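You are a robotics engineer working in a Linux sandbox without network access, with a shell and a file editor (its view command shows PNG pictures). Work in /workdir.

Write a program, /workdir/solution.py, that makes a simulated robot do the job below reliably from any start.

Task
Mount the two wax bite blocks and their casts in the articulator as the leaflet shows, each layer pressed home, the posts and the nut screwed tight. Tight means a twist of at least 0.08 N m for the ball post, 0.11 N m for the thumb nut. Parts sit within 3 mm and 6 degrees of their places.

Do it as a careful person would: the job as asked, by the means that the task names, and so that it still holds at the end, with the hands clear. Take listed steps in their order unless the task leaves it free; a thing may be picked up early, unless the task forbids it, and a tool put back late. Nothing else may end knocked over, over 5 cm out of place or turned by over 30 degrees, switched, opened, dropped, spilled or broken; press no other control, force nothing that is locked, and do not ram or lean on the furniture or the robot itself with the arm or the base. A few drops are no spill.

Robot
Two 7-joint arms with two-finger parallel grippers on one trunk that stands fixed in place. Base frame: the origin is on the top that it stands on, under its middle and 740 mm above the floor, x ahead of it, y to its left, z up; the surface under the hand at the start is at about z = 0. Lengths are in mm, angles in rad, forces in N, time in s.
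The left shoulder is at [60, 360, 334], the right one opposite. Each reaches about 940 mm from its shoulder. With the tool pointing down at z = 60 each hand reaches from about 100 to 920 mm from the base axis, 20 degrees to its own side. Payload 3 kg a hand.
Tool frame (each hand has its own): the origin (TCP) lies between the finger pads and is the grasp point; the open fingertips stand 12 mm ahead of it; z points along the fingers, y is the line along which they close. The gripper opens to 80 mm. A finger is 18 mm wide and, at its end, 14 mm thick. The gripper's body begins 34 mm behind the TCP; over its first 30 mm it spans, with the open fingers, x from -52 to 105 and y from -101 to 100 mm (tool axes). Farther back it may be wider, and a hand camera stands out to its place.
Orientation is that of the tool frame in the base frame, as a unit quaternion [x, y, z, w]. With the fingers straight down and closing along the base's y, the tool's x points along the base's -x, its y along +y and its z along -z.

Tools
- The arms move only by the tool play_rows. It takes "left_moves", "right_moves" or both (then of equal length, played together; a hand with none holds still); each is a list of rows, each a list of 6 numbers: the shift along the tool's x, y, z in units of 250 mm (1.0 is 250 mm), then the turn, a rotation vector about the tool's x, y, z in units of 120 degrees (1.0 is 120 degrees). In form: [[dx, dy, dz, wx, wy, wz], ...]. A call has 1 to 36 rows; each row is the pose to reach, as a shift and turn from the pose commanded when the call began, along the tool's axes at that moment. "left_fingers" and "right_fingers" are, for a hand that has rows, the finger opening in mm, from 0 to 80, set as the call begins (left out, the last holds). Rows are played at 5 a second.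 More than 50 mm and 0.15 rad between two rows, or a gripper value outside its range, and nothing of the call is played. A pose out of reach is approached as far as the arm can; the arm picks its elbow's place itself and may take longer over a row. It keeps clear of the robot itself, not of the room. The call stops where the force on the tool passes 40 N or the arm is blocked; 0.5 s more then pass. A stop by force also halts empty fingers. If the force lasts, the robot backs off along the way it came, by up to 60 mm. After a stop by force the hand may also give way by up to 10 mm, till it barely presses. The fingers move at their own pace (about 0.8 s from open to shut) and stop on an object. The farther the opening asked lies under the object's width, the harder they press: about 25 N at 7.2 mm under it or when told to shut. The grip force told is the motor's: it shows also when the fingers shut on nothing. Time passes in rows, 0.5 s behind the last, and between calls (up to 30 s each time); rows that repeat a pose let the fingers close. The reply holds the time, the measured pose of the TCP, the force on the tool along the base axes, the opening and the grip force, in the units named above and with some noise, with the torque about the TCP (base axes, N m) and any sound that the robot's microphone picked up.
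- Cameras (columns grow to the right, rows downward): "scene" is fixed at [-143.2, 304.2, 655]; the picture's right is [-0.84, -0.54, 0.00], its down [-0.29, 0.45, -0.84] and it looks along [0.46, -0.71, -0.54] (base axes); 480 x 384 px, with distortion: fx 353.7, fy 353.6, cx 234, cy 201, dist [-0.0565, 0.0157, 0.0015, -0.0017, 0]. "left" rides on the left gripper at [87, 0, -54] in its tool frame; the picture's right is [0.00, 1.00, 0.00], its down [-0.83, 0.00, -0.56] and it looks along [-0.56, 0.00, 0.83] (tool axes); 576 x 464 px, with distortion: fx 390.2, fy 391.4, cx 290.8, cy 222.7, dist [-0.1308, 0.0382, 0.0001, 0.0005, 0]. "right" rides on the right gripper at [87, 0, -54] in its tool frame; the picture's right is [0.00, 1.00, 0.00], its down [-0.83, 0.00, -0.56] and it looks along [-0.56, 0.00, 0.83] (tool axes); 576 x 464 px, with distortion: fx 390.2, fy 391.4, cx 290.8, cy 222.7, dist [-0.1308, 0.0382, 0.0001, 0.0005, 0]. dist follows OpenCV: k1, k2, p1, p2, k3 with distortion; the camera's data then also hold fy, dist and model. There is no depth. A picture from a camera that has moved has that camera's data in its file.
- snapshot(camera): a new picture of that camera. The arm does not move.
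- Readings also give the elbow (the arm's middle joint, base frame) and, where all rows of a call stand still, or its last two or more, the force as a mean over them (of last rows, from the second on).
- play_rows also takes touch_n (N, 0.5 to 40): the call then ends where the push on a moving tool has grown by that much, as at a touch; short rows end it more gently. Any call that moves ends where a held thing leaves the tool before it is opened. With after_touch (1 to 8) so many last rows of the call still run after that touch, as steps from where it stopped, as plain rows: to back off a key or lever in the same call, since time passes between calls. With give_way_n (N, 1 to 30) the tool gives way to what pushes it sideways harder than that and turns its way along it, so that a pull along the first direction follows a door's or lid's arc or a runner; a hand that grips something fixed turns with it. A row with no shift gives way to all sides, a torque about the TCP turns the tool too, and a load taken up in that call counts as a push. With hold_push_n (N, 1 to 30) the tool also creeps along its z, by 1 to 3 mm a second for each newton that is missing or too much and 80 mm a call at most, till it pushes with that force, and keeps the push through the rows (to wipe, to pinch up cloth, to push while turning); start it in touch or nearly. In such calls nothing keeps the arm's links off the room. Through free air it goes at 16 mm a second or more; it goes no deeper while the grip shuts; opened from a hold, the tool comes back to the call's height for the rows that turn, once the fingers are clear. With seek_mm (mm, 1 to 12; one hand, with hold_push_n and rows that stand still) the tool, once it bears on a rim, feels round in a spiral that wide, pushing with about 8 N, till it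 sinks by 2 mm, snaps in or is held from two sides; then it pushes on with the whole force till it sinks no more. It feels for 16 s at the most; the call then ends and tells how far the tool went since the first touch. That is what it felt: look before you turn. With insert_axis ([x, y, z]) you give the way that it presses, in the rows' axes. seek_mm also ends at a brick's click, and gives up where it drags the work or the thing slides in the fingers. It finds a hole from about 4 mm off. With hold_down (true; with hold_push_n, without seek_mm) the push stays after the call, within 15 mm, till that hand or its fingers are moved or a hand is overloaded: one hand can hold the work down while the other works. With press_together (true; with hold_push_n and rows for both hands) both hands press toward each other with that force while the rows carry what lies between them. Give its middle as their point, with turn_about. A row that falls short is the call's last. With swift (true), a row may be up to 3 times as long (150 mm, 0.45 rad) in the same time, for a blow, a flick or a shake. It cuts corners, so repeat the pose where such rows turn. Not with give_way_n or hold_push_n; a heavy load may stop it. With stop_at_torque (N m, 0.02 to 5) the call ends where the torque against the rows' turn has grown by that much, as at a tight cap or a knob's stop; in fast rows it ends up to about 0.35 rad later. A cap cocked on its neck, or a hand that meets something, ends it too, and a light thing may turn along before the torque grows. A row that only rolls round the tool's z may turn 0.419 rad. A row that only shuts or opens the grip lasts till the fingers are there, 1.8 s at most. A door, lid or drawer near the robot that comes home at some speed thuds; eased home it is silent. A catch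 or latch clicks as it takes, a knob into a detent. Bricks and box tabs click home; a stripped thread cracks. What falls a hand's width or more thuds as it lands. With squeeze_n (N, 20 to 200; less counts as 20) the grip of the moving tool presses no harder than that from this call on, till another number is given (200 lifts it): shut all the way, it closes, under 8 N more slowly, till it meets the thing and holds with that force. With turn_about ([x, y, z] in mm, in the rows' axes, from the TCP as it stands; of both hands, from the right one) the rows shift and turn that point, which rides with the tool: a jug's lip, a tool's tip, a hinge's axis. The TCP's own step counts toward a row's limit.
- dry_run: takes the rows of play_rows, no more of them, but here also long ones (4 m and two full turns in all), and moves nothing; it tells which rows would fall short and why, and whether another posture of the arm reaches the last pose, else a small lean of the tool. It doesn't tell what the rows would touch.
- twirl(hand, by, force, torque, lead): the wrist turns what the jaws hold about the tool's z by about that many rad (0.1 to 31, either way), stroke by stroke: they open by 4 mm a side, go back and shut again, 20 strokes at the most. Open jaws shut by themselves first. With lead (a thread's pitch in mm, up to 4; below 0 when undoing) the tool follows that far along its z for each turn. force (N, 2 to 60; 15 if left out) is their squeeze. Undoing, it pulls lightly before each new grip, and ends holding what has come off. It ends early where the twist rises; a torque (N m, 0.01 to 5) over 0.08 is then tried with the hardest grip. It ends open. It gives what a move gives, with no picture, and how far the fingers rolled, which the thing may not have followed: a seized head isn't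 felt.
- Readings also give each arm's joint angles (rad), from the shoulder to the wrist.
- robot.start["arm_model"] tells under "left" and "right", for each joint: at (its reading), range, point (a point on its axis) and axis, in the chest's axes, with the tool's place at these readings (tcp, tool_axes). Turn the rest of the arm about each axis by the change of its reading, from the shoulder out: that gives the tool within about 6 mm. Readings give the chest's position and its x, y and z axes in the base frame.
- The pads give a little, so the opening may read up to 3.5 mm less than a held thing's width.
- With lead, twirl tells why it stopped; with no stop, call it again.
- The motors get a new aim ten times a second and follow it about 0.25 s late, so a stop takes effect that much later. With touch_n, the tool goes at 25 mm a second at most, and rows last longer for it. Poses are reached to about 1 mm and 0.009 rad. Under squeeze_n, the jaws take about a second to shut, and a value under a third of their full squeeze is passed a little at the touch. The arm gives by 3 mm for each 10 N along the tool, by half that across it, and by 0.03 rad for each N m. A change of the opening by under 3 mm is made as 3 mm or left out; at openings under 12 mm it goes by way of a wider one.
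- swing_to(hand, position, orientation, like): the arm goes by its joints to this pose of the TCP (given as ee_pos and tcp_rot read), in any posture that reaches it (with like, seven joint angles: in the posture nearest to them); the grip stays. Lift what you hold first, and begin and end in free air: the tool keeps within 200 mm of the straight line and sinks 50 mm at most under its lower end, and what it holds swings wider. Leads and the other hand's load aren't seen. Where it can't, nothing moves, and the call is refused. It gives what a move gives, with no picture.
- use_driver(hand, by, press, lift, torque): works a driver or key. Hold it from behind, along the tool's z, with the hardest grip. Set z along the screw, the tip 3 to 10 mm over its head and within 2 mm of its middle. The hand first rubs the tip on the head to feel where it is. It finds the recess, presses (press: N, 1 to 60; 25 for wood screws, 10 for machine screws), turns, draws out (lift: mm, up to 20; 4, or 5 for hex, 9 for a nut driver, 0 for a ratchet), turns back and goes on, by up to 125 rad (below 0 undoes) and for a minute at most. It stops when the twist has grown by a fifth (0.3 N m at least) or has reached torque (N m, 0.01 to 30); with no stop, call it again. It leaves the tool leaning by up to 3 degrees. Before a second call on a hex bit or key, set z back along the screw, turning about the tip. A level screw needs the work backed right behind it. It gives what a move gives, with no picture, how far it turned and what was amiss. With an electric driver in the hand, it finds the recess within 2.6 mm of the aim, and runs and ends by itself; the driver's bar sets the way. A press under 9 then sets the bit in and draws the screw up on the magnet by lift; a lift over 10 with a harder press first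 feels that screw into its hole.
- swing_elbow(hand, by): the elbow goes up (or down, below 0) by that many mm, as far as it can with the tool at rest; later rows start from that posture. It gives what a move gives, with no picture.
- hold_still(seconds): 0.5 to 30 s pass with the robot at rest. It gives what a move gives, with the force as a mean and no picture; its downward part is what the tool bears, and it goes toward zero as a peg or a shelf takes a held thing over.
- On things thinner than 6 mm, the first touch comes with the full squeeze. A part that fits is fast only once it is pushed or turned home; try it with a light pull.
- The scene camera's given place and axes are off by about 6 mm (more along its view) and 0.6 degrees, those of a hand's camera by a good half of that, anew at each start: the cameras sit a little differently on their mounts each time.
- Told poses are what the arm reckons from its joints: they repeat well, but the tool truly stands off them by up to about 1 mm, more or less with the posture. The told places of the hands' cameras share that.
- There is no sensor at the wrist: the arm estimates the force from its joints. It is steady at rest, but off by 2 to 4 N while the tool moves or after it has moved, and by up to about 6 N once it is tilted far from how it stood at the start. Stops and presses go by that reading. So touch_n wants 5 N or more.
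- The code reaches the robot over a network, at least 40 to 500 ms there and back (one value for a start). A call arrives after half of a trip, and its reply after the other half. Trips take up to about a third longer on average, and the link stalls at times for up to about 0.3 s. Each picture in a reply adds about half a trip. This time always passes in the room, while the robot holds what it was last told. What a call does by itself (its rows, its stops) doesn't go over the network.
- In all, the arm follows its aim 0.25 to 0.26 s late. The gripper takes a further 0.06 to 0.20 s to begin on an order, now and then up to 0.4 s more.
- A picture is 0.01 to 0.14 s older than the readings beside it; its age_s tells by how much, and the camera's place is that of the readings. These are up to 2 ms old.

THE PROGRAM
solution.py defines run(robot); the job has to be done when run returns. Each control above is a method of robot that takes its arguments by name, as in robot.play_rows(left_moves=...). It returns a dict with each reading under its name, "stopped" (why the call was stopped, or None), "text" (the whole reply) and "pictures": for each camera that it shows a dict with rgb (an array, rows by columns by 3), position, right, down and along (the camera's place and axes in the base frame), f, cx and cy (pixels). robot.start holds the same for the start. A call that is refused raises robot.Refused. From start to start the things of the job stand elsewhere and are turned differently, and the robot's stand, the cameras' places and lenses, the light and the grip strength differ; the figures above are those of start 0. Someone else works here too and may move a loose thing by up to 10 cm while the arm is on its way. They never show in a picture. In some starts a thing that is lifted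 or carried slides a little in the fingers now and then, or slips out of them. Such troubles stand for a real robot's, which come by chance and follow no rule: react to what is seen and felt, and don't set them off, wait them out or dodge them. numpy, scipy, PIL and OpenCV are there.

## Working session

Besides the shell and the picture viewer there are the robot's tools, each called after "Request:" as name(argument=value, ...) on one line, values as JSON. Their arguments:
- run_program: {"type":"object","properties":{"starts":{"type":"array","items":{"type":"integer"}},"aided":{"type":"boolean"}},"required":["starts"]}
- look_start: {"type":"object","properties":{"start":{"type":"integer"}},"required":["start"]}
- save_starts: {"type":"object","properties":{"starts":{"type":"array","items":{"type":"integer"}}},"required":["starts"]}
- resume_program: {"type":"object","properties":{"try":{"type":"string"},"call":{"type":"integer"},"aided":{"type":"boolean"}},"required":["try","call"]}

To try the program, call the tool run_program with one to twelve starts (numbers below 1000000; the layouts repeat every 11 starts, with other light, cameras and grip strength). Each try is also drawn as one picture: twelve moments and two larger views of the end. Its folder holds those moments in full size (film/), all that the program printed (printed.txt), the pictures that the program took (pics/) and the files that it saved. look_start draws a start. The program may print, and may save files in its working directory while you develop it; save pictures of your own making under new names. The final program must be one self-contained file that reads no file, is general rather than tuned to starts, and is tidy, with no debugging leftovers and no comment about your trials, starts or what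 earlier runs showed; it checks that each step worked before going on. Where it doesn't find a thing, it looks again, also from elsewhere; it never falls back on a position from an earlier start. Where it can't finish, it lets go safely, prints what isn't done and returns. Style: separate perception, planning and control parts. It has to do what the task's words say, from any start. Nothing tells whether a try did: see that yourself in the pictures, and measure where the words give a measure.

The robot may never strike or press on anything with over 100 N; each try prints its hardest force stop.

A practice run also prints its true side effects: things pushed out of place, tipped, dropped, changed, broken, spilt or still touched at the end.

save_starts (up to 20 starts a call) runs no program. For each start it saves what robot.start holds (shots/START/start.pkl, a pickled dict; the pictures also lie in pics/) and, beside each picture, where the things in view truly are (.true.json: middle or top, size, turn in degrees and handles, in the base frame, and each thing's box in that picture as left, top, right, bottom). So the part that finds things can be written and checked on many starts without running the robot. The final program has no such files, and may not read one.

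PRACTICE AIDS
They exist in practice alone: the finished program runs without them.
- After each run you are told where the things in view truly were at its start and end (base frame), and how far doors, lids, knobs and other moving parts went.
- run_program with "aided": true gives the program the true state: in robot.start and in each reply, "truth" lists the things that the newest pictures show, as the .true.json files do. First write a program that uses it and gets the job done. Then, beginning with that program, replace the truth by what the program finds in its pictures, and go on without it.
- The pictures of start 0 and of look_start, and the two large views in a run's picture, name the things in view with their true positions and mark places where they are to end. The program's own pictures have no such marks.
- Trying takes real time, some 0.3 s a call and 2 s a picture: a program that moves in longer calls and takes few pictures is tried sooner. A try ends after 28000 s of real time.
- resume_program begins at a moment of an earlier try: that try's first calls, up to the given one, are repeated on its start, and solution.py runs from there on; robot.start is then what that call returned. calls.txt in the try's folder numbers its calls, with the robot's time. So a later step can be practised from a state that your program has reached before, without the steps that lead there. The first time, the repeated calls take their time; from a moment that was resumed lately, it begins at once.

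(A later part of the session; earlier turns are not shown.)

View /tmp/all.png

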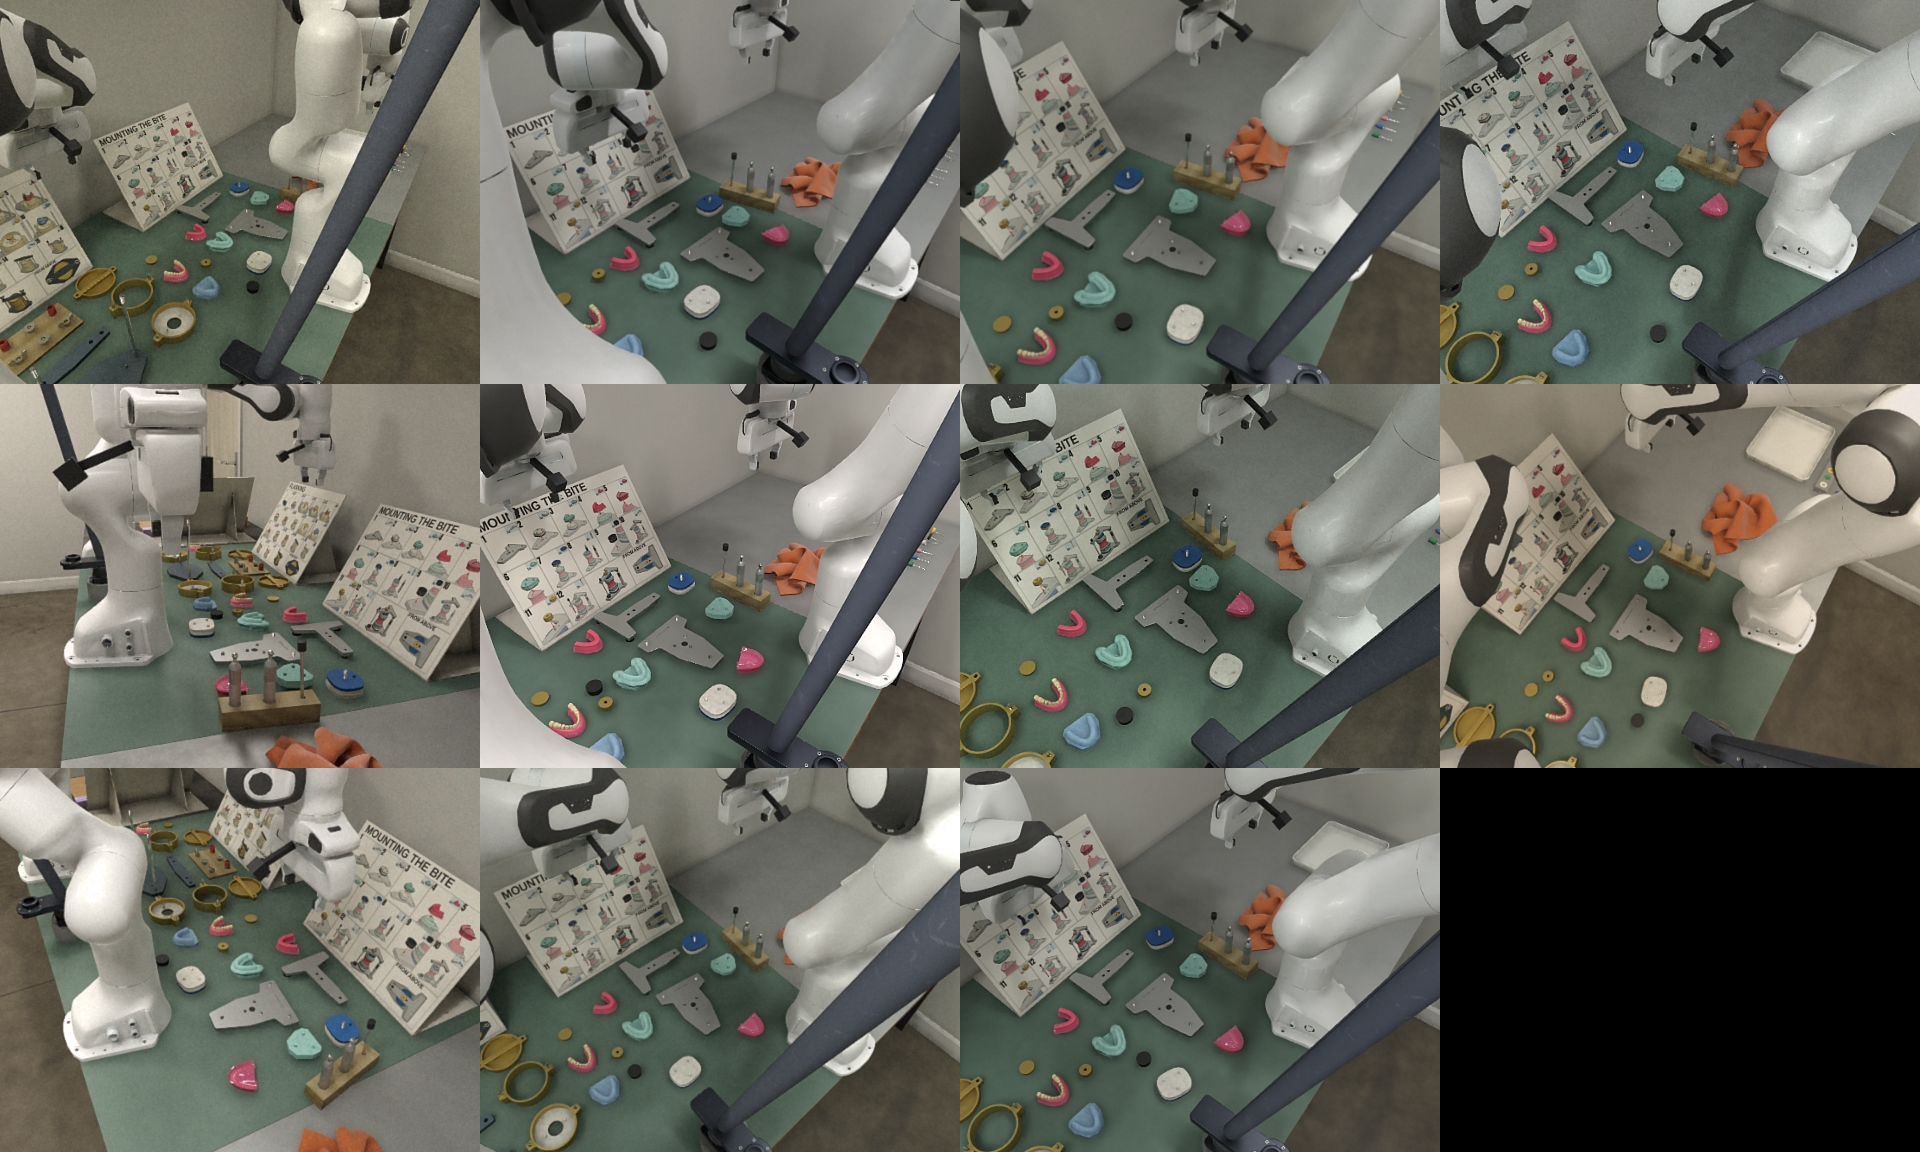

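```bash
mkdir -p /workdir/dev; cd /workdir; cat > dev/lib0.py <<'E'
import numpy as np, pickle, os, sys
from scipy.spatial.transform import Rotation as Rot
DOWN=np.diag([-1.,1,-1])
def rz(a): return Rot.from_euler('z',a,degrees=True).as_matrix()
def ry(a): return Rot.from_euler('y',a,degrees=True).as_matrix()
def rx(a): return Rot.from_euler('x',a,degrees=True).as_matrix()
CAM_P=np.array([87.,0,-54]); CAM_A=np.array([-0.5614,0,0.8276])
class Arm:
    def __init__(s,robot,side):
        s.r=robot; s.side=side; s.last=robot.start; s.n=0
    def pose(s):
        return np.array(s.last[s.side+'_ee_pos']),Rot.from_quat(s.last[s.side+'_tcp_rot']).as_matrix()
    def rows(s,p,R,step=40,astep=0.13):
        p0,R0=s.pose()
        d=R0.T@(np.array(p,float)-p0); w=Rot.from_matrix(R0.T@R).as_rotvec()
        n=int(max(1,np.ceil(np.linalg.norm(d)/step),np.ceil(np.linalg.norm(w)/astep)))
        return [list(np.r_[d*k/n/250,w*k/n/np.radians(120)]) for k in range(1,n+1)]
    def move(s,p,R=None,fingers=None,step=40,hold=1,**kw):
        if R is None: R=s.pose()[1]
        while True:
            rows=s.rows(p,R,step)
            more=len(rows)>34
            rows=rows[:34]
            rows+= [rows[-1]]*hold
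            a={s.side+'_moves':[[float(x) for x in r] for r in rows]}
            if fingers is not None: a[s.side+'_fingers']=fingers
            s.last=s.r.play_rows(**a,**kw)
            if s.last['stopped']: print('STOP',s.last['stopped'])
            if not more or s.last['stopped']: return s.last
    def look(s,target,dist,R):
        p=np.array(target,float)-R@CAM_A*dist-R@CAM_P
        s.move(p,R)
        return s.snap()
    def snap(s,name=None):
        o=s.r.snapshot(camera=s.side)
        return o
E
cat > dev/e1.py <<'E'
def run(robot):
    print(os.getcwd(), os.listdir('.'), os.path.exists('/workdir/dev'))
    a=Arm(robot,'right'); l=Arm(robot,'left')
    o=l.move([400,300,350],DOWN)
    print(o['text']); print(o.keys(), o['pictures'].keys())
    R=ry(-22)@DOWN
    a.move([400,-400,350],DOWN)
    for z,x in ((200,660),(130,622),(60,580)):
        for y in (-300,-210,-120,-30):
            o=a.look([x,y,z],170,R)
    print(o['text'])
    a.move([400,-160,300],DOWN)
    for y in (-350,-160,0):
        for x in (200,400):
            o=a.look([x,y,0],260,ry(20)@DOWN)
            print(a.pose()[0], a.last['right_joint angles'])
    print(o.get('truth'))
E
cat dev/lib0.py dev/e1.py > solution.py
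```

```text
(no output)
```

Request:
run_program(starts=[1], aided=true)

```text
start 1: the program ran to its end; ended at 43 s after 39 calls; force stops 0; side effects: none; picture: runs/003_start1/film.png
truly, at the start (base frame, mm): articulator base middle [254.0, -170.0, 12.0], turned -93.0 degrees; articulator top arm middle [475.0, -162.0, 9.0], turned 0.0 degrees; incisal pin middle [399.0, -375.0, 69.0], turned -78.0 degrees; white-topped mounting plate middle [216.0, -39.0, 13.0], turned -92.0 degrees; horseshoe master cast middle [317.0, -34.0, 14.0], turned -95.0 degrees; horseshoe bite block middle [418.0, -25.0, 10.0], turned -84.0 degrees; palate bite block middle [205.0, -299.0, 10.0], turned -110.0 degrees; keyed master cast middle [321.0, -295.0, 13.0], turned -88.0 degrees; blue-topped mounting plate middle [410.0, -295.0, 19.0], turned -89.0 degrees; ball post middle [295.0, -397.0, 64.0], turned 102.0 degrees; ball post middle [349.0, -386.0, 64.0], turned 102.0 degrees; incisal table middle [150.0, 20.0, 7.0], turned 93.0 degrees; thumb nut middle [430.0, 44.0, 8.0], turned 108.0 degrees; bite leaflet middle [642.0, -160.0, 133.0], turned -90.0 degrees; knock-out disc middle [435.0, 130.0, 4.0], turned -90.0 degrees; waxed lower denture middle [340.0, 130.0, 11.0], turned -84.0 degrees
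truly, at the end (base frame, mm): articulator base middle [254.0, -170.0, 12.0], turned -93.0 degrees; articulator top arm middle [475.0, -162.0, 9.0], turned 0.0 degrees; incisal pin middle [399.0, -375.0, 69.0], turned -78.0 degrees; white-topped mounting plate middle [216.0, -39.0, 13.0], turned -92.0 degrees; horseshoe master cast middle [317.0, -34.0, 14.0], turned -95.0 degrees; horseshoe bite block middle [418.0, -25.0, 10.0], turned -84.0 degrees; palate bite block middle [205.0, -299.0, 10.0], turned -110.0 degrees; keyed master cast middle [321.0, -295.0, 13.0], turned -88.0 degrees; blue-topped mounting plate middle [410.0, -295.0, 19.0], turned -89.0 degrees; ball post middle [295.0, -397.0, 64.0], turned 102.0 degrees; ball post middle [349.0, -386.0, 64.0], turned 102.0 degrees; incisal table middle [150.0, 20.0, 7.0], turned 93.0 degrees; thumb nut middle [430.0, 44.0, 8.0], turned 108.0 degrees; waxed lower denture middle [340.0, 130.0, 11.0], turned -84.0 degrees; knock-out disc middle [435.0, 130.0, 4.0], turned -90.0 degrees; blue stone cast middle [244.0, 130.0, 11.0], turned -95.0 degrees
] [-0.696, -0.044, 1.169, 2.512, 0.241, 0.976, 0.302]
[198.4  -0.3 171.3] [-0.187, -0.367, 1.309, 2.606, 0.808, 1.005, 0.496]
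[ 4.001e+02 -4.000e-01  1.708e+02] [-1.323, -0.489, 2.007, 2.166, 0.712, 1.192, 0.255]
[{'name': 'articulator base', 'centre': [254.0, -170.0, 12.0], 'size': [132.0, 170.0, 23.0], 'yaw': -93.0, 'tilt': 0, 'foot_top_z': [0.0, 23.0]}, {'name': 'articulator top arm', 'centre': [475.0, -162.0, 9.0], 'size': [124.0, 157.0, 17.0], 'yaw': 0.0, 'tilt': 0, 'foot_top_z': [0.0, 17.0]}, {'name': 'incisal pin', 'centre': [399.0, -375.0, 69.0], 'size': [14.0, 14.0, 127.0], 'yaw': -78.0, 'tilt': 3, 'foot_top_z': [6.0, 133.0]}, {'name': 'white-topped mounting plate', 'centre': [216.0, -39.0, 13.0], 'size': [70.0, 58.0, 25.0], 'yaw': -92.0, 'tilt': 0, 'foot_top_z': [0.0, 25.0]}, {'name': 'horseshoe master cast', 'centre': [317.0, -34.0, 14.0], 'size': [72.0, 70.0, 28.0], 'yaw': -95.0, 'tilt': 0, 'foot_top_z': [0.0, 28.0]}, {'name': 'horseshoe bite block', 'centre': [418.0, -25.0, 10.0], 'size': [65.0, 51.0, 21.0], 'yaw': -84.0, 'tilt': 0, 'foot_top_z': [0.0, 21.0]}, {'name': 'palate bite block', 'centre': [205.0, -299.0, 10.0], 'size': [65.0, 51.0, 21.0], 'yaw': -110.0, 'tilt': 0, 'foot_top_z': [0.0, 21.0]}, {'name': 'keyed master cast', 'centre': [321.0, -295.0, 13.0], 'size': [66.0, 59.0, 26.0], 'yaw': -88.0, 'tilt': 0, 'foot_top_z': [0.0, 26.0]}, {'name': 'blue-topped mounting plate', 'centre': [410.0, -295.0, 19.0], 'size': [70.0, 58.0, 37.0], 'yaw': -89.0, 'tilt': 0, 'foot_top_z': [0.0, 37.0]}, {'name': 'ball post', 'centre': [295.0, -397.0, 64.0], 'size': [18.0, 18.0, 116.0], 'yaw': 102.0, 'tilt': 0, 'foot_top_z': [6.0, 122.0]}, {'name': 'ball post', 'centre': [349.0, -386.0, 64.0], 'size': [18.0, 18.0, 116.0], 'yaw': 102.0, 'tilt': 0, 'foot_top_z': [6.0, 122.0]}, {'name': 'incisal table', 'centre': [150.0, 20.0, 7.0], 'size': [32.0, 32.0, 13.0], 'yaw': 93.0, 'tilt': 0, 'foot_top_z':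 [0.0, 13.0]}, {'name': 'thumb nut', 'centre': [430.0, 44.0, 8.0], 'size': [26.0, 26.0, 15.0], 'yaw': 108.0, 'tilt': 0, 'foot_top_z': [0.0, 15.0]}, {'name': 'waxed lower denture', 'centre': [340.0, 130.0, 11.0], 'size': [65.0, 54.0, 21.0], 'yaw': -84.0, 'tilt': 0, 'foot_top_z': [0.0, 21.0]}, {'name': 'knock-out disc', 'centre': [435.0, 130.0, 4.0], 'size': [32.0, 32.0, 8.0], 'yaw': -90.0, 'tilt': 0, 'foot_top_z': [0.0, 8.0]}, {'name': 'blue stone cast', 'centre': [244.0, 130.0, 11.0], 'size': [66.0, 59.0, 21.0], 'yaw': -95.0, 'tilt': 0, 'foot_top_z': [0.0, 21.0]}]
```

```bash
cd /workdir; ls runs/003_start1 runs/003_start1/pics | head -120 | tr '\n' ' '; head -c 2500 runs/003_start1/printed.txt; head -20 runs/003_start1/calls.txt | cut -c1-200
```

```text
runs/003_start1: calls.txt film film.png pics printed.txt solution.py  runs/003_start1/pics: 000_left.json 000_left.png 000_right.json 000_right.png 000_scene.json 000_scene.png 005_right.json 005_right.png 007_right.json 007_right.png 009_right.json 009_right.png 011_right.json 011_right.png 014_right.json 014_right.png 016_right.json 016_right.png 019_right.json 019_right.png 021_right.json 021_right.png 023_right.json 023_right.png 026_right.json 026_right.png 028_right.json 028_right.png 030_right.json 030_right.png 034_right.json 034_right.png 036_right.json 036_right.png 039_right.json 039_right.png 041_right.json 041_right.png 044_right.json 044_right.png 046_right.json 046_right.png /workdir/runs/003_start1 ['.link', 'solution.py', 'printed.txt', 'pics'] True
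time: 2.8
left_ee_pos: [400.0, 300.0, 349.3]
left_tcp_rot: [0.0, 1.0, -0.001, 0.0]
left_ft_force: [0.9, -1.0, -0.8]
left_torque: [0.02, 0.0, -0.13]
left_width: 80.1
left_grasp_force: 0.2
left_joint angles: [0.414, -0.674, -0.213, 2.639, -0.143, 1.168, 0.302]
left_elbow: [-56.1, 430.0, 631.1]
right_ee_pos: [442.9, -523.2, 339.0]
right_tcp_rot: [0.001, 1.0, 0.001, 0.0]
right_ft_force: [0.2, -0.5, 1.2]
right_torque: [0.01, 0.04, -0.06]
right_width: 80.1
right_grasp_force: 0.1
right_joint angles: [-0.414, -0.403, 0.01, 2.473, 0.005, 1.073, -0.405]
right_elbow: [16.0, -339.9, 657.0]
left joints allow a turn about the tool's z of: [4.712, -2.793]
chest position: [-0.1, 0.1, 333.9]
chest axes: [[1.0, 0.0002, 0.0], [-0.0002, 1.0, 0.0], [0.0, 0.0, 1.0]]
dict_keys(['stopped', 'text', 'time', 'left_ee_pos', 'left_tcp_rot', 'left_ft_force', 'left_torque', 'left_width', 'left_grasp_force', 'left_joint angles', 'left_elbow', 'right_ee_pos', 'right_tcp_rot', 'right_ft_force', 'right_torque', 'right_width', 'right_grasp_force', 'right_joint angles', 'right_elbow', "left joints allow a turn about the tool's z of", 'chest position', 'chest axes', 'truth', 'pictures']) dict_keys([])
taken
[ 242.5 -309.5  199.2] [-0.689, -1.471, 1.115, 3.035, 0.955, 1.742, -0.6]
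[ 255.9 -313.2  196.5] [-0.757, -1.414, 1.145, 3.0, 0.963, 1.7, -0.63]
[ 199.8 -159.9  172.3] [-0.346, -1.403, 1.288, 2.908, 1.218, 1.82, -0.126]
[ 400.5 -160.4  171.5] [-0.696, -0.044, 1.169, 2.512, 0.241, 0.976, 0.302]
[198.4  -0.3 171.3] [-0.187, -0.367, 1.309, 2.606, 0.808, 1.005, 0.496]
[ 4.001e+02 -4.000e-01  1.708e+02] [-1.323, -0.489, 2.007, 2.166, 0.712, 1.192, 0.255]
[{'name': 'articulator base', 'centre': [254.0, -170.0, 12.0], 'size': [132.0, 170.0, 23.0], 'yaw': -93.0, 'tilt': 0, 'foot_top_z': [0.0, 23.0]}, {'name': 'articulator top arm', 'centre': [475.0, -162.0, 9.0], 'size': [124.0, 157.0, 17.0], 'yaw': 0.0, 'tilt': 0, 'foot_top_z': [0.0, 17.0]}, {'name': 'incisal pin', 'centre': [399.0, -375.0, 69.0], 'size': [14.0, 14.0, 127.0], 'yaw': -78.0, 'tilt': 3, 'foot_top_z': [6.0, 133.0]}, {'name': 'white-topped mounting plate', 'centre': [216.0, -39.0, 13.0], 'size': [70.0, 58.0, 25.0], 'yaw': -92.0, 'tilt': 0, 'foot_top_z': [0.0, 25.0]}, {'name': 'horseshoe master cast', 'centre': [317.0, -34.0, 14.0], 'size': [72.0, 70.0, 28.0], 'yaw': -95.0, 'tilt': 0, 'foot_top_z': [0.0, 28.0]}, {'name': 'horseshoe bite block', 'centre': [418.1 2.8 s play_rows
2 4.4 s play_rows
3 6.6 s play_rows
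4 6.8 s snapshot
5 8.2 s play_rows
6 8.4 s snapshot
7 10.0 s play_rows
8 10.2 s snapshot
9 11.6 s play_rows
10 11.8 s snapshot
11 14.2 s play_rows
12 14.4 s snapshot
13 15.8 s play_rows
14 16.0 s snapshot
15 17.4 s play_rows
16 17.6 s snapshot
17 19.1 s play_rows
18 19.2 s snapshot
19 21.7 s play_rows
20 21.8 s snapshot
```

```bash
cd /workdir; cat > dev/sheet.py <<'E'
import sys
from PIL import Image, ImageDraw
# usage: sheet.py out cols scale rot files...
out,cols,sc,rot=sys.argv[1],int(sys.argv[2]),float(sys.argv[3]),int(sys.argv[4])
fs=sys.argv[5:]
ims=[Image.open(f).convert('RGB').rotate(rot) for f in fs]
w,h=int(ims[0].width*sc),int(ims[0].height*sc)
S=Image.new('RGB',(w*cols,h*((len(ims)+cols-1)//cols)))
for i,im in enumerate(ims):
    im=im.resize((w,h),Image.LANCZOS); ImageDraw.Draw(im).text((3,3),fs[i].split('/')[-1],fill=(255,255,0))
    S.paste(im,(w*(i%cols),h*(i//cols)))
S.save(out)
E
cd runs/003_start1/pics; python3 ../../../dev/sheet.py /tmp/a.png 3 1.1 180 009_right.png 007_right.png 005_right.png 019_right.png 016_right.png 014_right.png 028_right.png 026_right.png 023_right.png;  python3 ../../../dev/sheet.py /tmp/b.png 3 1.1 180 046_right.png 041_right.png 036_right.png 044_right.png 039_right.png 034_right.png
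```

```text
(no output)
```

View /tmp/a.png

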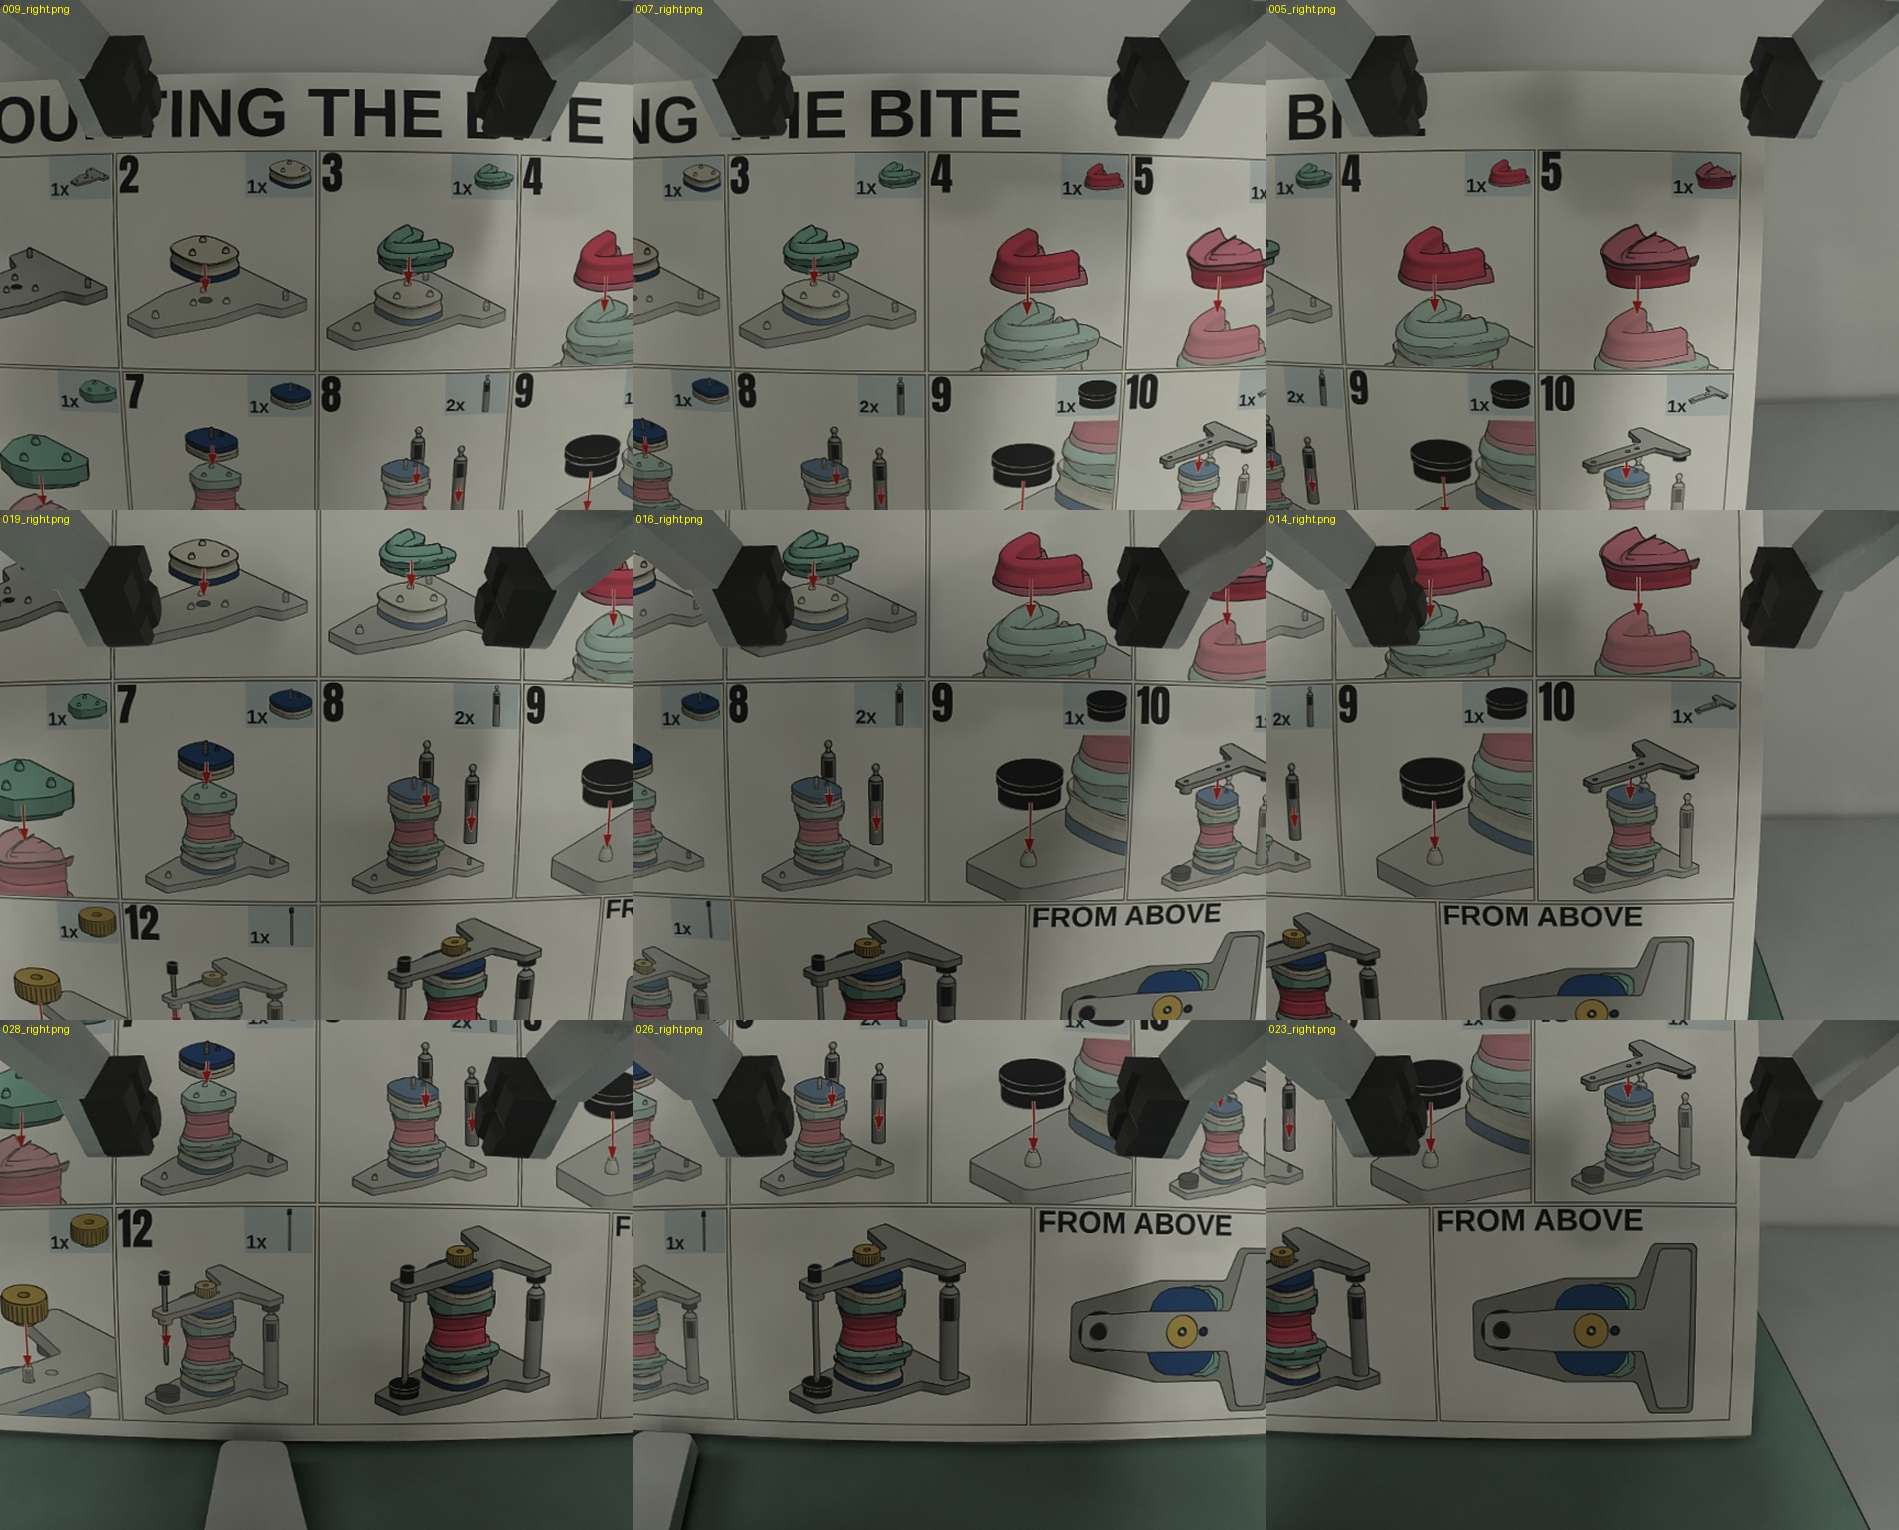

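View /tmp/b.png

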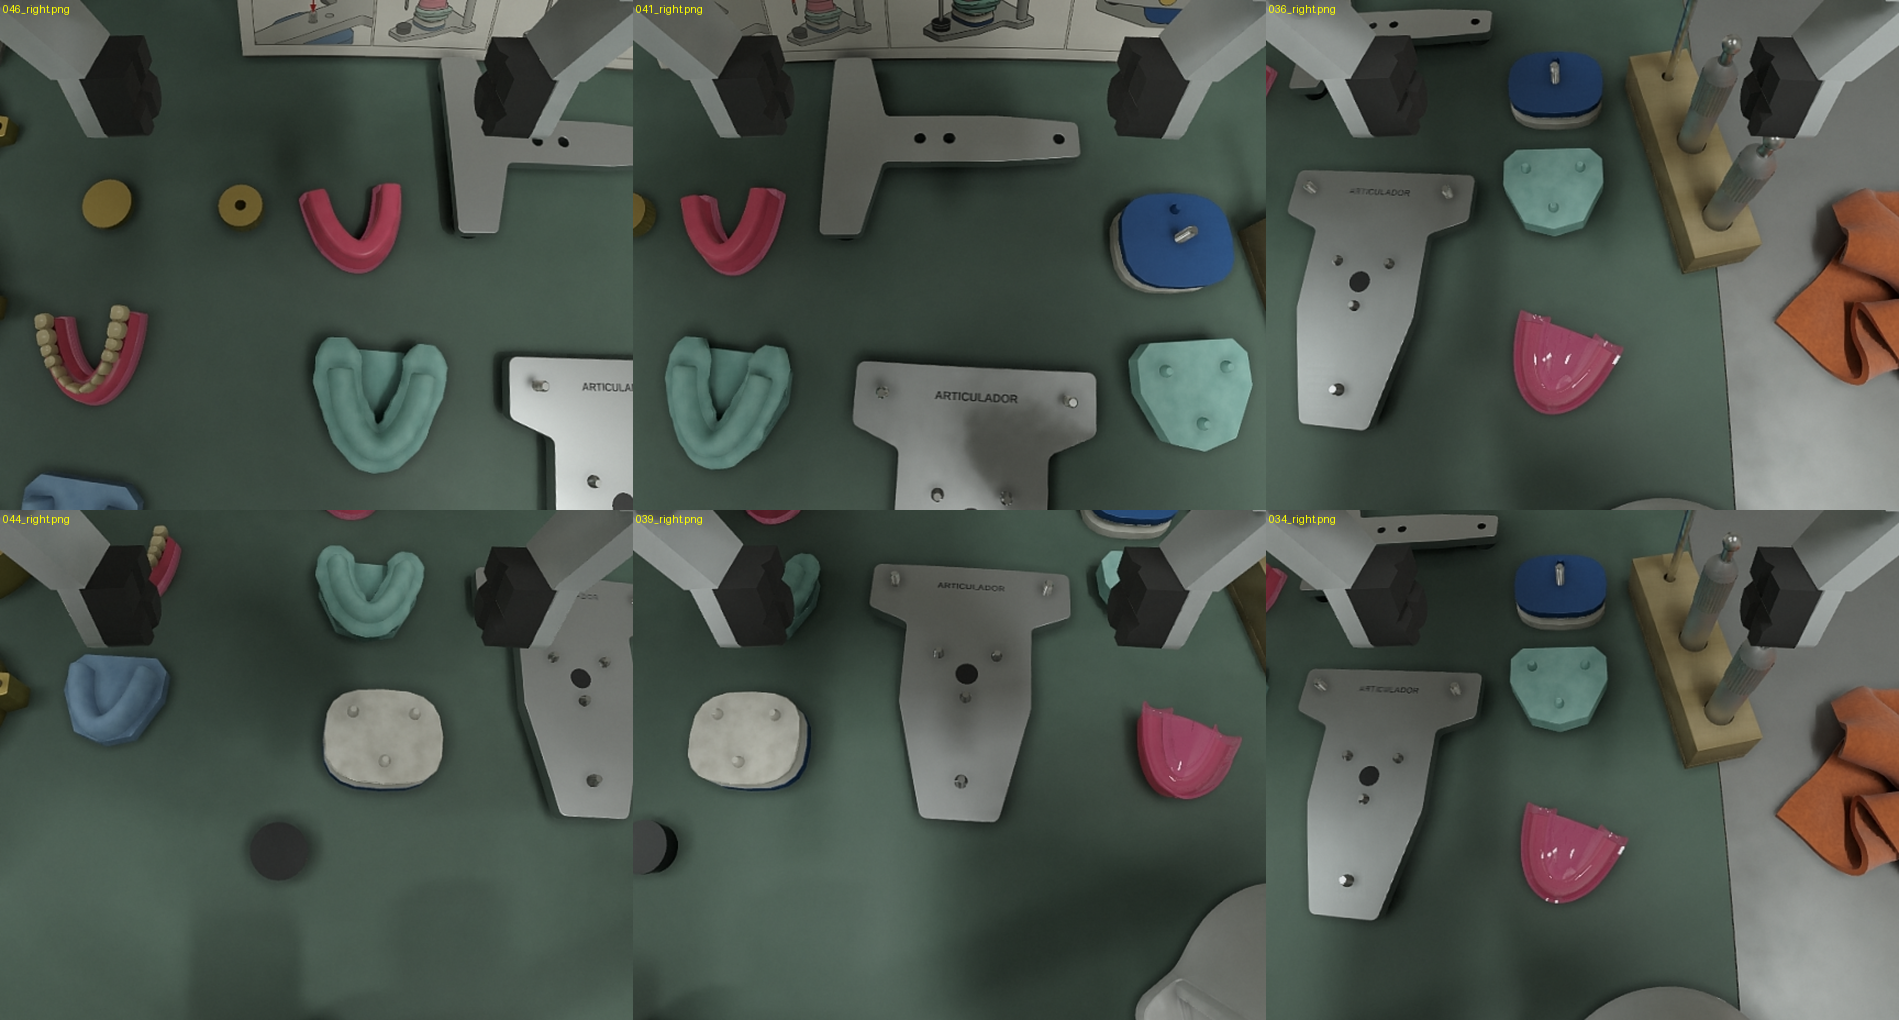

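View /workdir/runs/003_start1/film.png

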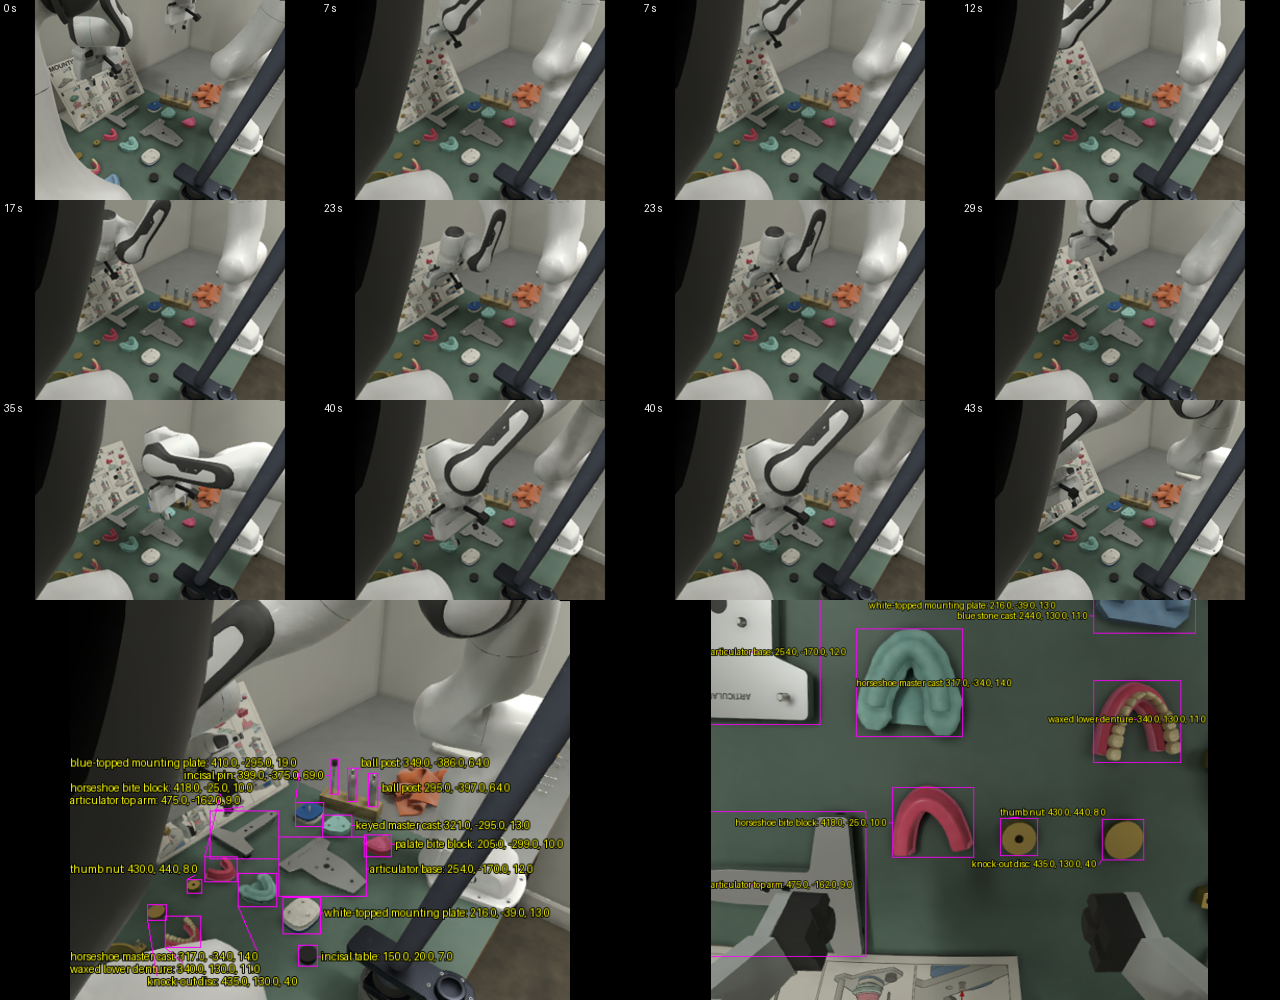

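```bash
cd /workdir; ls -la runs/003_start1/film; python3 -c "
import cv2,scipy,numpy,PIL;print(cv2.__version__,scipy.__version__,numpy.__version__,PIL.__version__)"; pip list 2>/dev/null | head -30; free -g; which gcc g++ cc
```

```text
total 2256
drwxr-xr-x 2 agent agent   4096 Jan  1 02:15 .
drwxr-xr-x 4 agent agent   4096 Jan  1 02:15 ..
-rw-r--r-- 1 agent agent 219574 Jan  1  1970 00_0s.png
-rw-r--r-- 1 agent agent 188003 Jan  1  1970 01_7s.png
-rw-r--r-- 1 agent agent 188003 Jan  1  1970 02_7s.png
-rw-r--r-- 1 agent agent 185064 Jan  1  1970 03_12s.png
-rw-r--r-- 1 agent agent 187055 Jan  1  1970 04_17s.png
-rw-r--r-- 1 agent agent 185244 Jan  1  1970 05_23s.png
-rw-r--r-- 1 agent agent 185244 Jan  1  1970 06_23s.png
-rw-r--r-- 1 agent agent 186169 Jan  1  1970 07_29s.png
-rw-r--r-- 1 agent agent 181726 Jan  1  1970 08_35s.png
-rw-r--r-- 1 agent agent 185805 Jan  1  1970 09_40s.png
-rw-r--r-- 1 agent agent 185805 Jan  1  1970 10_40s.png
-rw-r--r-- 1 agent agent 198704 Jan  1  1970 11_43s.png
4.12.0 1.16.1 2.3.5 12.3.0
               total        used        free      shared  buff/cache   available
Mem:               3           0           3           0           0           3
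Swap:              0           0           0which: no gcc in (/usr/local/sbin:/usr/local/bin:/usr/sbin:/usr/bin:/sbin:/bin)
which: no g++ in (/usr/local/sbin:/usr/local/bin:/usr/sbin:/usr/bin:/sbin:/bin)
which: no cc in (/usr/local/sbin:/usr/local/bin:/usr/sbin:/usr/bin:/sbin:/bin)
```

```bash
cd /workdir; cat > dev/kin.py <<'E'
import numpy as np, pickle
from scipy.spatial.transform import Rotation as Rot
def rotv(a,t):
    x,y,z=a; K=np.array([[0,-z,y],[z,0,-x],[-y,x,0]])
    return np.eye(3)+np.sin(t)*K+(1-np.cos(t))*K@K
class Kin:
    def __init__(s,start,side):
        m=start['arm_model'][side]; c=np.array(start['chest position']); A=np.array(start['chest axes']).T
        s.at=np.array(m['at']); s.rng=np.array(m['range'])
        s.pt=np.array(m['point'])@A.T+c; ax=np.array(m['axis'])@A.T; s.ax=ax/np.linalg.norm(ax,axis=1)[:,None]
        s.tcp=A@np.array(m['tcp'])+c; s.R=Rot.from_matrix(A@np.array(m['tool_axes']).T).as_matrix()
    def fk(s,q):
        R=np.eye(3); t=np.zeros(3); P=[];A=[]
        for i in range(7):
            P.append(R@s.pt[i]+t); A.append(R@s.ax[i])
            Ri=rotv(s.ax[i],q[i]-s.at[i]); t=t+R@(s.pt[i]-Ri@s.pt[i]); R=R@Ri
        return R@s.tcp+t,R@s.R,np.array(P),np.array(A)
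    def ik(s,p,R,q,it=60):
        q=np.array(q,float)
        for _ in range(it):
            pp,RR,P,A=s.fk(q)
            e=np.r_[(p-pp)/300,Rot.from_matrix(R@RR.T).as_rotvec()]
            if np.abs(e).max()<1e-4: return q
            J=np.vstack([np.cross(A,pp-P).T/300,A.T])
            dq=J.T@np.linalg.solve(J@J.T+1e-3*np.eye(6),e)
            dq*=min(1,0.4/np.abs(dq).max())
            q=np.clip(q+dq,s.rng[:,0],s.rng[:,1])
        return None
if __name__=='__main__':
    np.set_printoptions(precision=2,suppress=True,linewidth=200)
    st=pickle.load(open('shots/0/start.pkl','rb')); k=Kin(st,'right')
    for side in('left','right'):
        kk=Kin(st,side); p,R,P,A=kk.fk(np.zeros(7)); print(p,R,P,A)
    rng=np.random.default_rng(0)
    DOWN=np.diag([-1.,1,-1])
    for r,z in((130,15),(165,15),(165,150),(165,260),(230,15),(230,130),(230,200),(280,130)):
        sols=[]
        for i in range(150):
            q0=rng.uniform(k.rng[:,0],k.rng[:,1]); yaw=rng.uniform(-np.pi,np.pi)
            q=k.ik(np.array([60+r,-360,z]),rotv([0,0,1],yaw)@DOWN,q0)
            if q is not None: sols.append(q)
        sols=np.array(sols); print(r,z,len(sols))
        if len(sols):
            m=np.minimum(sols-k.rng[:,0],k.rng[:,1]-sols)[:,:6].min(1)
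            for i in np.argsort(-m)[:4]: print('   ',sols[i],round(m[i],2),k.fk(sols[i])[2][[3,5]].ravel())
E
python3 dev/kin.py
```

```text
[ -28.14  360.04 1241.16] [[ 1. -0.  0.]
 [ 0.  1. -0.]
 [-0.  0.  1.]] [[  59.86  360.02  334.2 ]
 [  59.86  360.02  334.2 ]
 [  59.84  359.99  650.22]
 [ 142.35  360.08  650.2 ]
 [  59.83  360.04 1034.21]
 [  59.83  360.04 1034.21]
 [ -28.16  360.04 1141.16]] [[ 0.  0. -1.]
 [-0.  1.  0.]
 [ 0. -0. -1.]
 [-0.  1.  0.]
 [-0.  0. -1.]
 [-0.  1. -0.]
 [-0.  0. -1.]]
[ -27.85 -359.94 1241.2 ] [[ 1. -0.  0.]
 [ 0.  1.  0.]
 [-0. -0.  1.]] [[  60.14 -359.98  334.2 ]
 [  60.14 -359.98  334.2 ]
 [  60.2  -359.94  650.22]
 [ 142.66 -359.97  650.18]
 [  60.12 -359.99 1034.17]
 [  60.12 -359.99 1034.17]
 [ -27.89 -359.96 1141.2 ]] [[ 0.  0.  1.]
 [-0.  1.  0.]
 [ 0.  0.  1.]
 [-0.  1. -0.]
 [ 0.  0.  1.]
 [-0.  1. -0.]
 [ 0.  0.  1.]]
130 15 10
    [-0.46  0.3   0.17  2.97 -2.76  0.13 -0.86] 0.07 [ 218.53 -423.33  612.69  258.25 -415.52  222.03]
    [ 0.64  0.3  -0.26  2.99  2.65  0.16  0.8 ] 0.05 [ 208.66 -276.02  612.67  246.   -292.11  222.03]
    [ 0.71  0.3  -0.3   3.    2.61  0.17 -1.2 ] 0.04 [ 203.95 -267.73  612.53  240.83 -288.17  222.04]
    [-2.41 -0.3   2.83  3.    2.6   0.18  2.  ] 0.03 [ 202.44 -265.24  612.45  239.24 -287.    222.03]
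165 15 13
    [ 0.3   0.31 -0.07  2.88  2.71  0.05  1.98] 0.15 [ 229.59 -312.76  609.36  294.21 -305.56  222.03]
    [-0.4   0.31  0.11  2.89 -2.62  0.07 -2.67] 0.15 [ 224.76 -419.11  609.99  285.77 -423.71  222.03]
    [ 0.3   0.31 -0.07  2.87  2.72  0.05 -2.93] 0.14 [ 229.94 -313.74  609.31  294.87 -306.41  222.03]
    [ 0.28  0.31 -0.06  2.87  2.75  0.05  2.08] 0.12 [ 230.98 -316.67  609.15  296.83 -309.07  222.03]
165 150 3
    [-0.71 -0.31  0.55  2.93 -2.8  -0.5  -1.42] 0.06 [  66.44 -308.39  656.62  303.09 -400.57  357.03]
    [-0.93 -0.37  0.71  2.95 -2.66 -0.53 -2.92] 0.05 [  69.59 -283.5   651.56  293.46 -415.38  357.03]
    [-2.17  0.39  2.41  2.96  2.63 -0.54  1.24] 0.04 [  70.45 -442.68  649.96  290.71 -301.46  357.05]
165 260 0
230 15 55
    [ 0.09  0.37  0.13  2.72  2.49 -0.08  2.08] 0.32 [ 247.98 -332.35  599.92  347.68 -293.46  222.03]
    [-0.13  0.36 -0.12  2.74 -2.38 -0.06 -3.65] 0.3 [ 244.48 -394.42  601.57  337.28 -434.3   222.03]
    [-0.17  0.35 -0.1   2.76 -2.3  -0.05 -0.28] 0.28 [ 241.21 -400.51  602.95  328.83 -438.94  222.03]
    [-0.31  0.33 -0.02  2.8  -2.14 -0.01 -2.22] 0.23 [ 232.46 -416.76  605.74  311.28 -445.41  222.05]
230 130 6
    [-1.58  0.12  1.68  2.72  2.86 -0.45  1.22] 0.0 [ 141.76 -389.97  648.99  372.62 -329.62  337.03]
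    [-1.59  0.12  1.68  2.72  2.86 -0.45 -0.78] 0.0 [ 141.74 -390.    649.    372.6  -329.72  337.03]
    [ 1.58  0.12 -1.68  2.72 -2.86 -0.45 -1.58] 0.0 [ 141.74 -330.06  648.99  372.66 -390.18  337.03]
    [-1.58  0.12  1.68  2.72  2.86 -0.45  0.75] 0.0 [ 141.75 -389.97  649.    372.6  -329.64  337.03]
230 200 0
280 130 44
    [-0.95  0.2   1.05  2.57  2.78 -0.5  -1.02] 0.07 [ 177.61 -400.15  636.27  420.46 -324.4   337.03]
    [-2.07  1.64  1.57  2.97 -1.58  1.64  0.53] 0.07 [ -19.04 -676.03  311.95  285.04 -428.72  337.03]
    [ 2.07  1.64 -1.57  2.97  1.58  1.63 -0.36] 0.07 [ -19.08  -43.82  313.8   284.95 -291.38  337.04]
    [ 2.07  1.55 -1.59  2.97  1.55  1.56 -1.64] 0.07 [ -19.58  -43.37  341.1   284.94 -291.36  337.03]
```

```bash
cd /workdir; cat > dev/e2.py <<'E'
import sys; sys.path.insert(0,'/workdir/dev')
from lib0 import *
from kin import *
np.set_printoptions(precision=2,suppress=True,linewidth=200)
def run(robot):
    a=Arm(robot,'right'); l=Arm(robot,'left')
    a.move([400,-500,300],DOWN)
    def rep(tag):
        print(tag,a.pose()[0],a.last['right_joint angles'],a.last['right_elbow'],a.last['stopped'])
    # hand seen by the other hand
    a.move([400,-250,300],rz(0)@DOWN)
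    l.move([400,100,400],DOWN)
    Rl=rz(-90)@ry(-50)@DOWN
    l.look([400,-250,340],330,Rl)
    a.move([400,-250,300],rz(90)@DOWN); l.snap()
    a.move([400,-250,300],rz(-90)@DOWN); l.snap()
    a.move([400,-250,300],rz(0)@DOWN)
    l.last=a.last
    l.move([400,250,400],DOWN)
    a.last=l.last
    for r in (330,300,280,270,260,250):
        u=np.array([0.92,-0.39,0]); p=np.array([60,-360,170])+u*r
        print(robot.dry_run(right_moves=[[float(x) for x in r] for r in a.rows(p,DOWN)])['text'][:400])
        a.move(p,DOWN); rep(r)
    robot.snapshot(camera='scene')
    a.move([400,-400,250],DOWN); rep('back')
    a.move([400,-400,350],DOWN); rep('back')
    k=Kin(robot.start,'right')
    for p,th in (([225,-360,260],45),([225,-360,150],45),([290,-360,150],30),([190,-320,80],35)):
        R=ry(th)@DOWN
        a.move(p,R); rep((p,th))
        robot.snapshot(camera='scene')
    a.move([400,-400,250],DOWN); rep('back')
E
cp dev/e2.py solution.py
```

```text
(no output)
```

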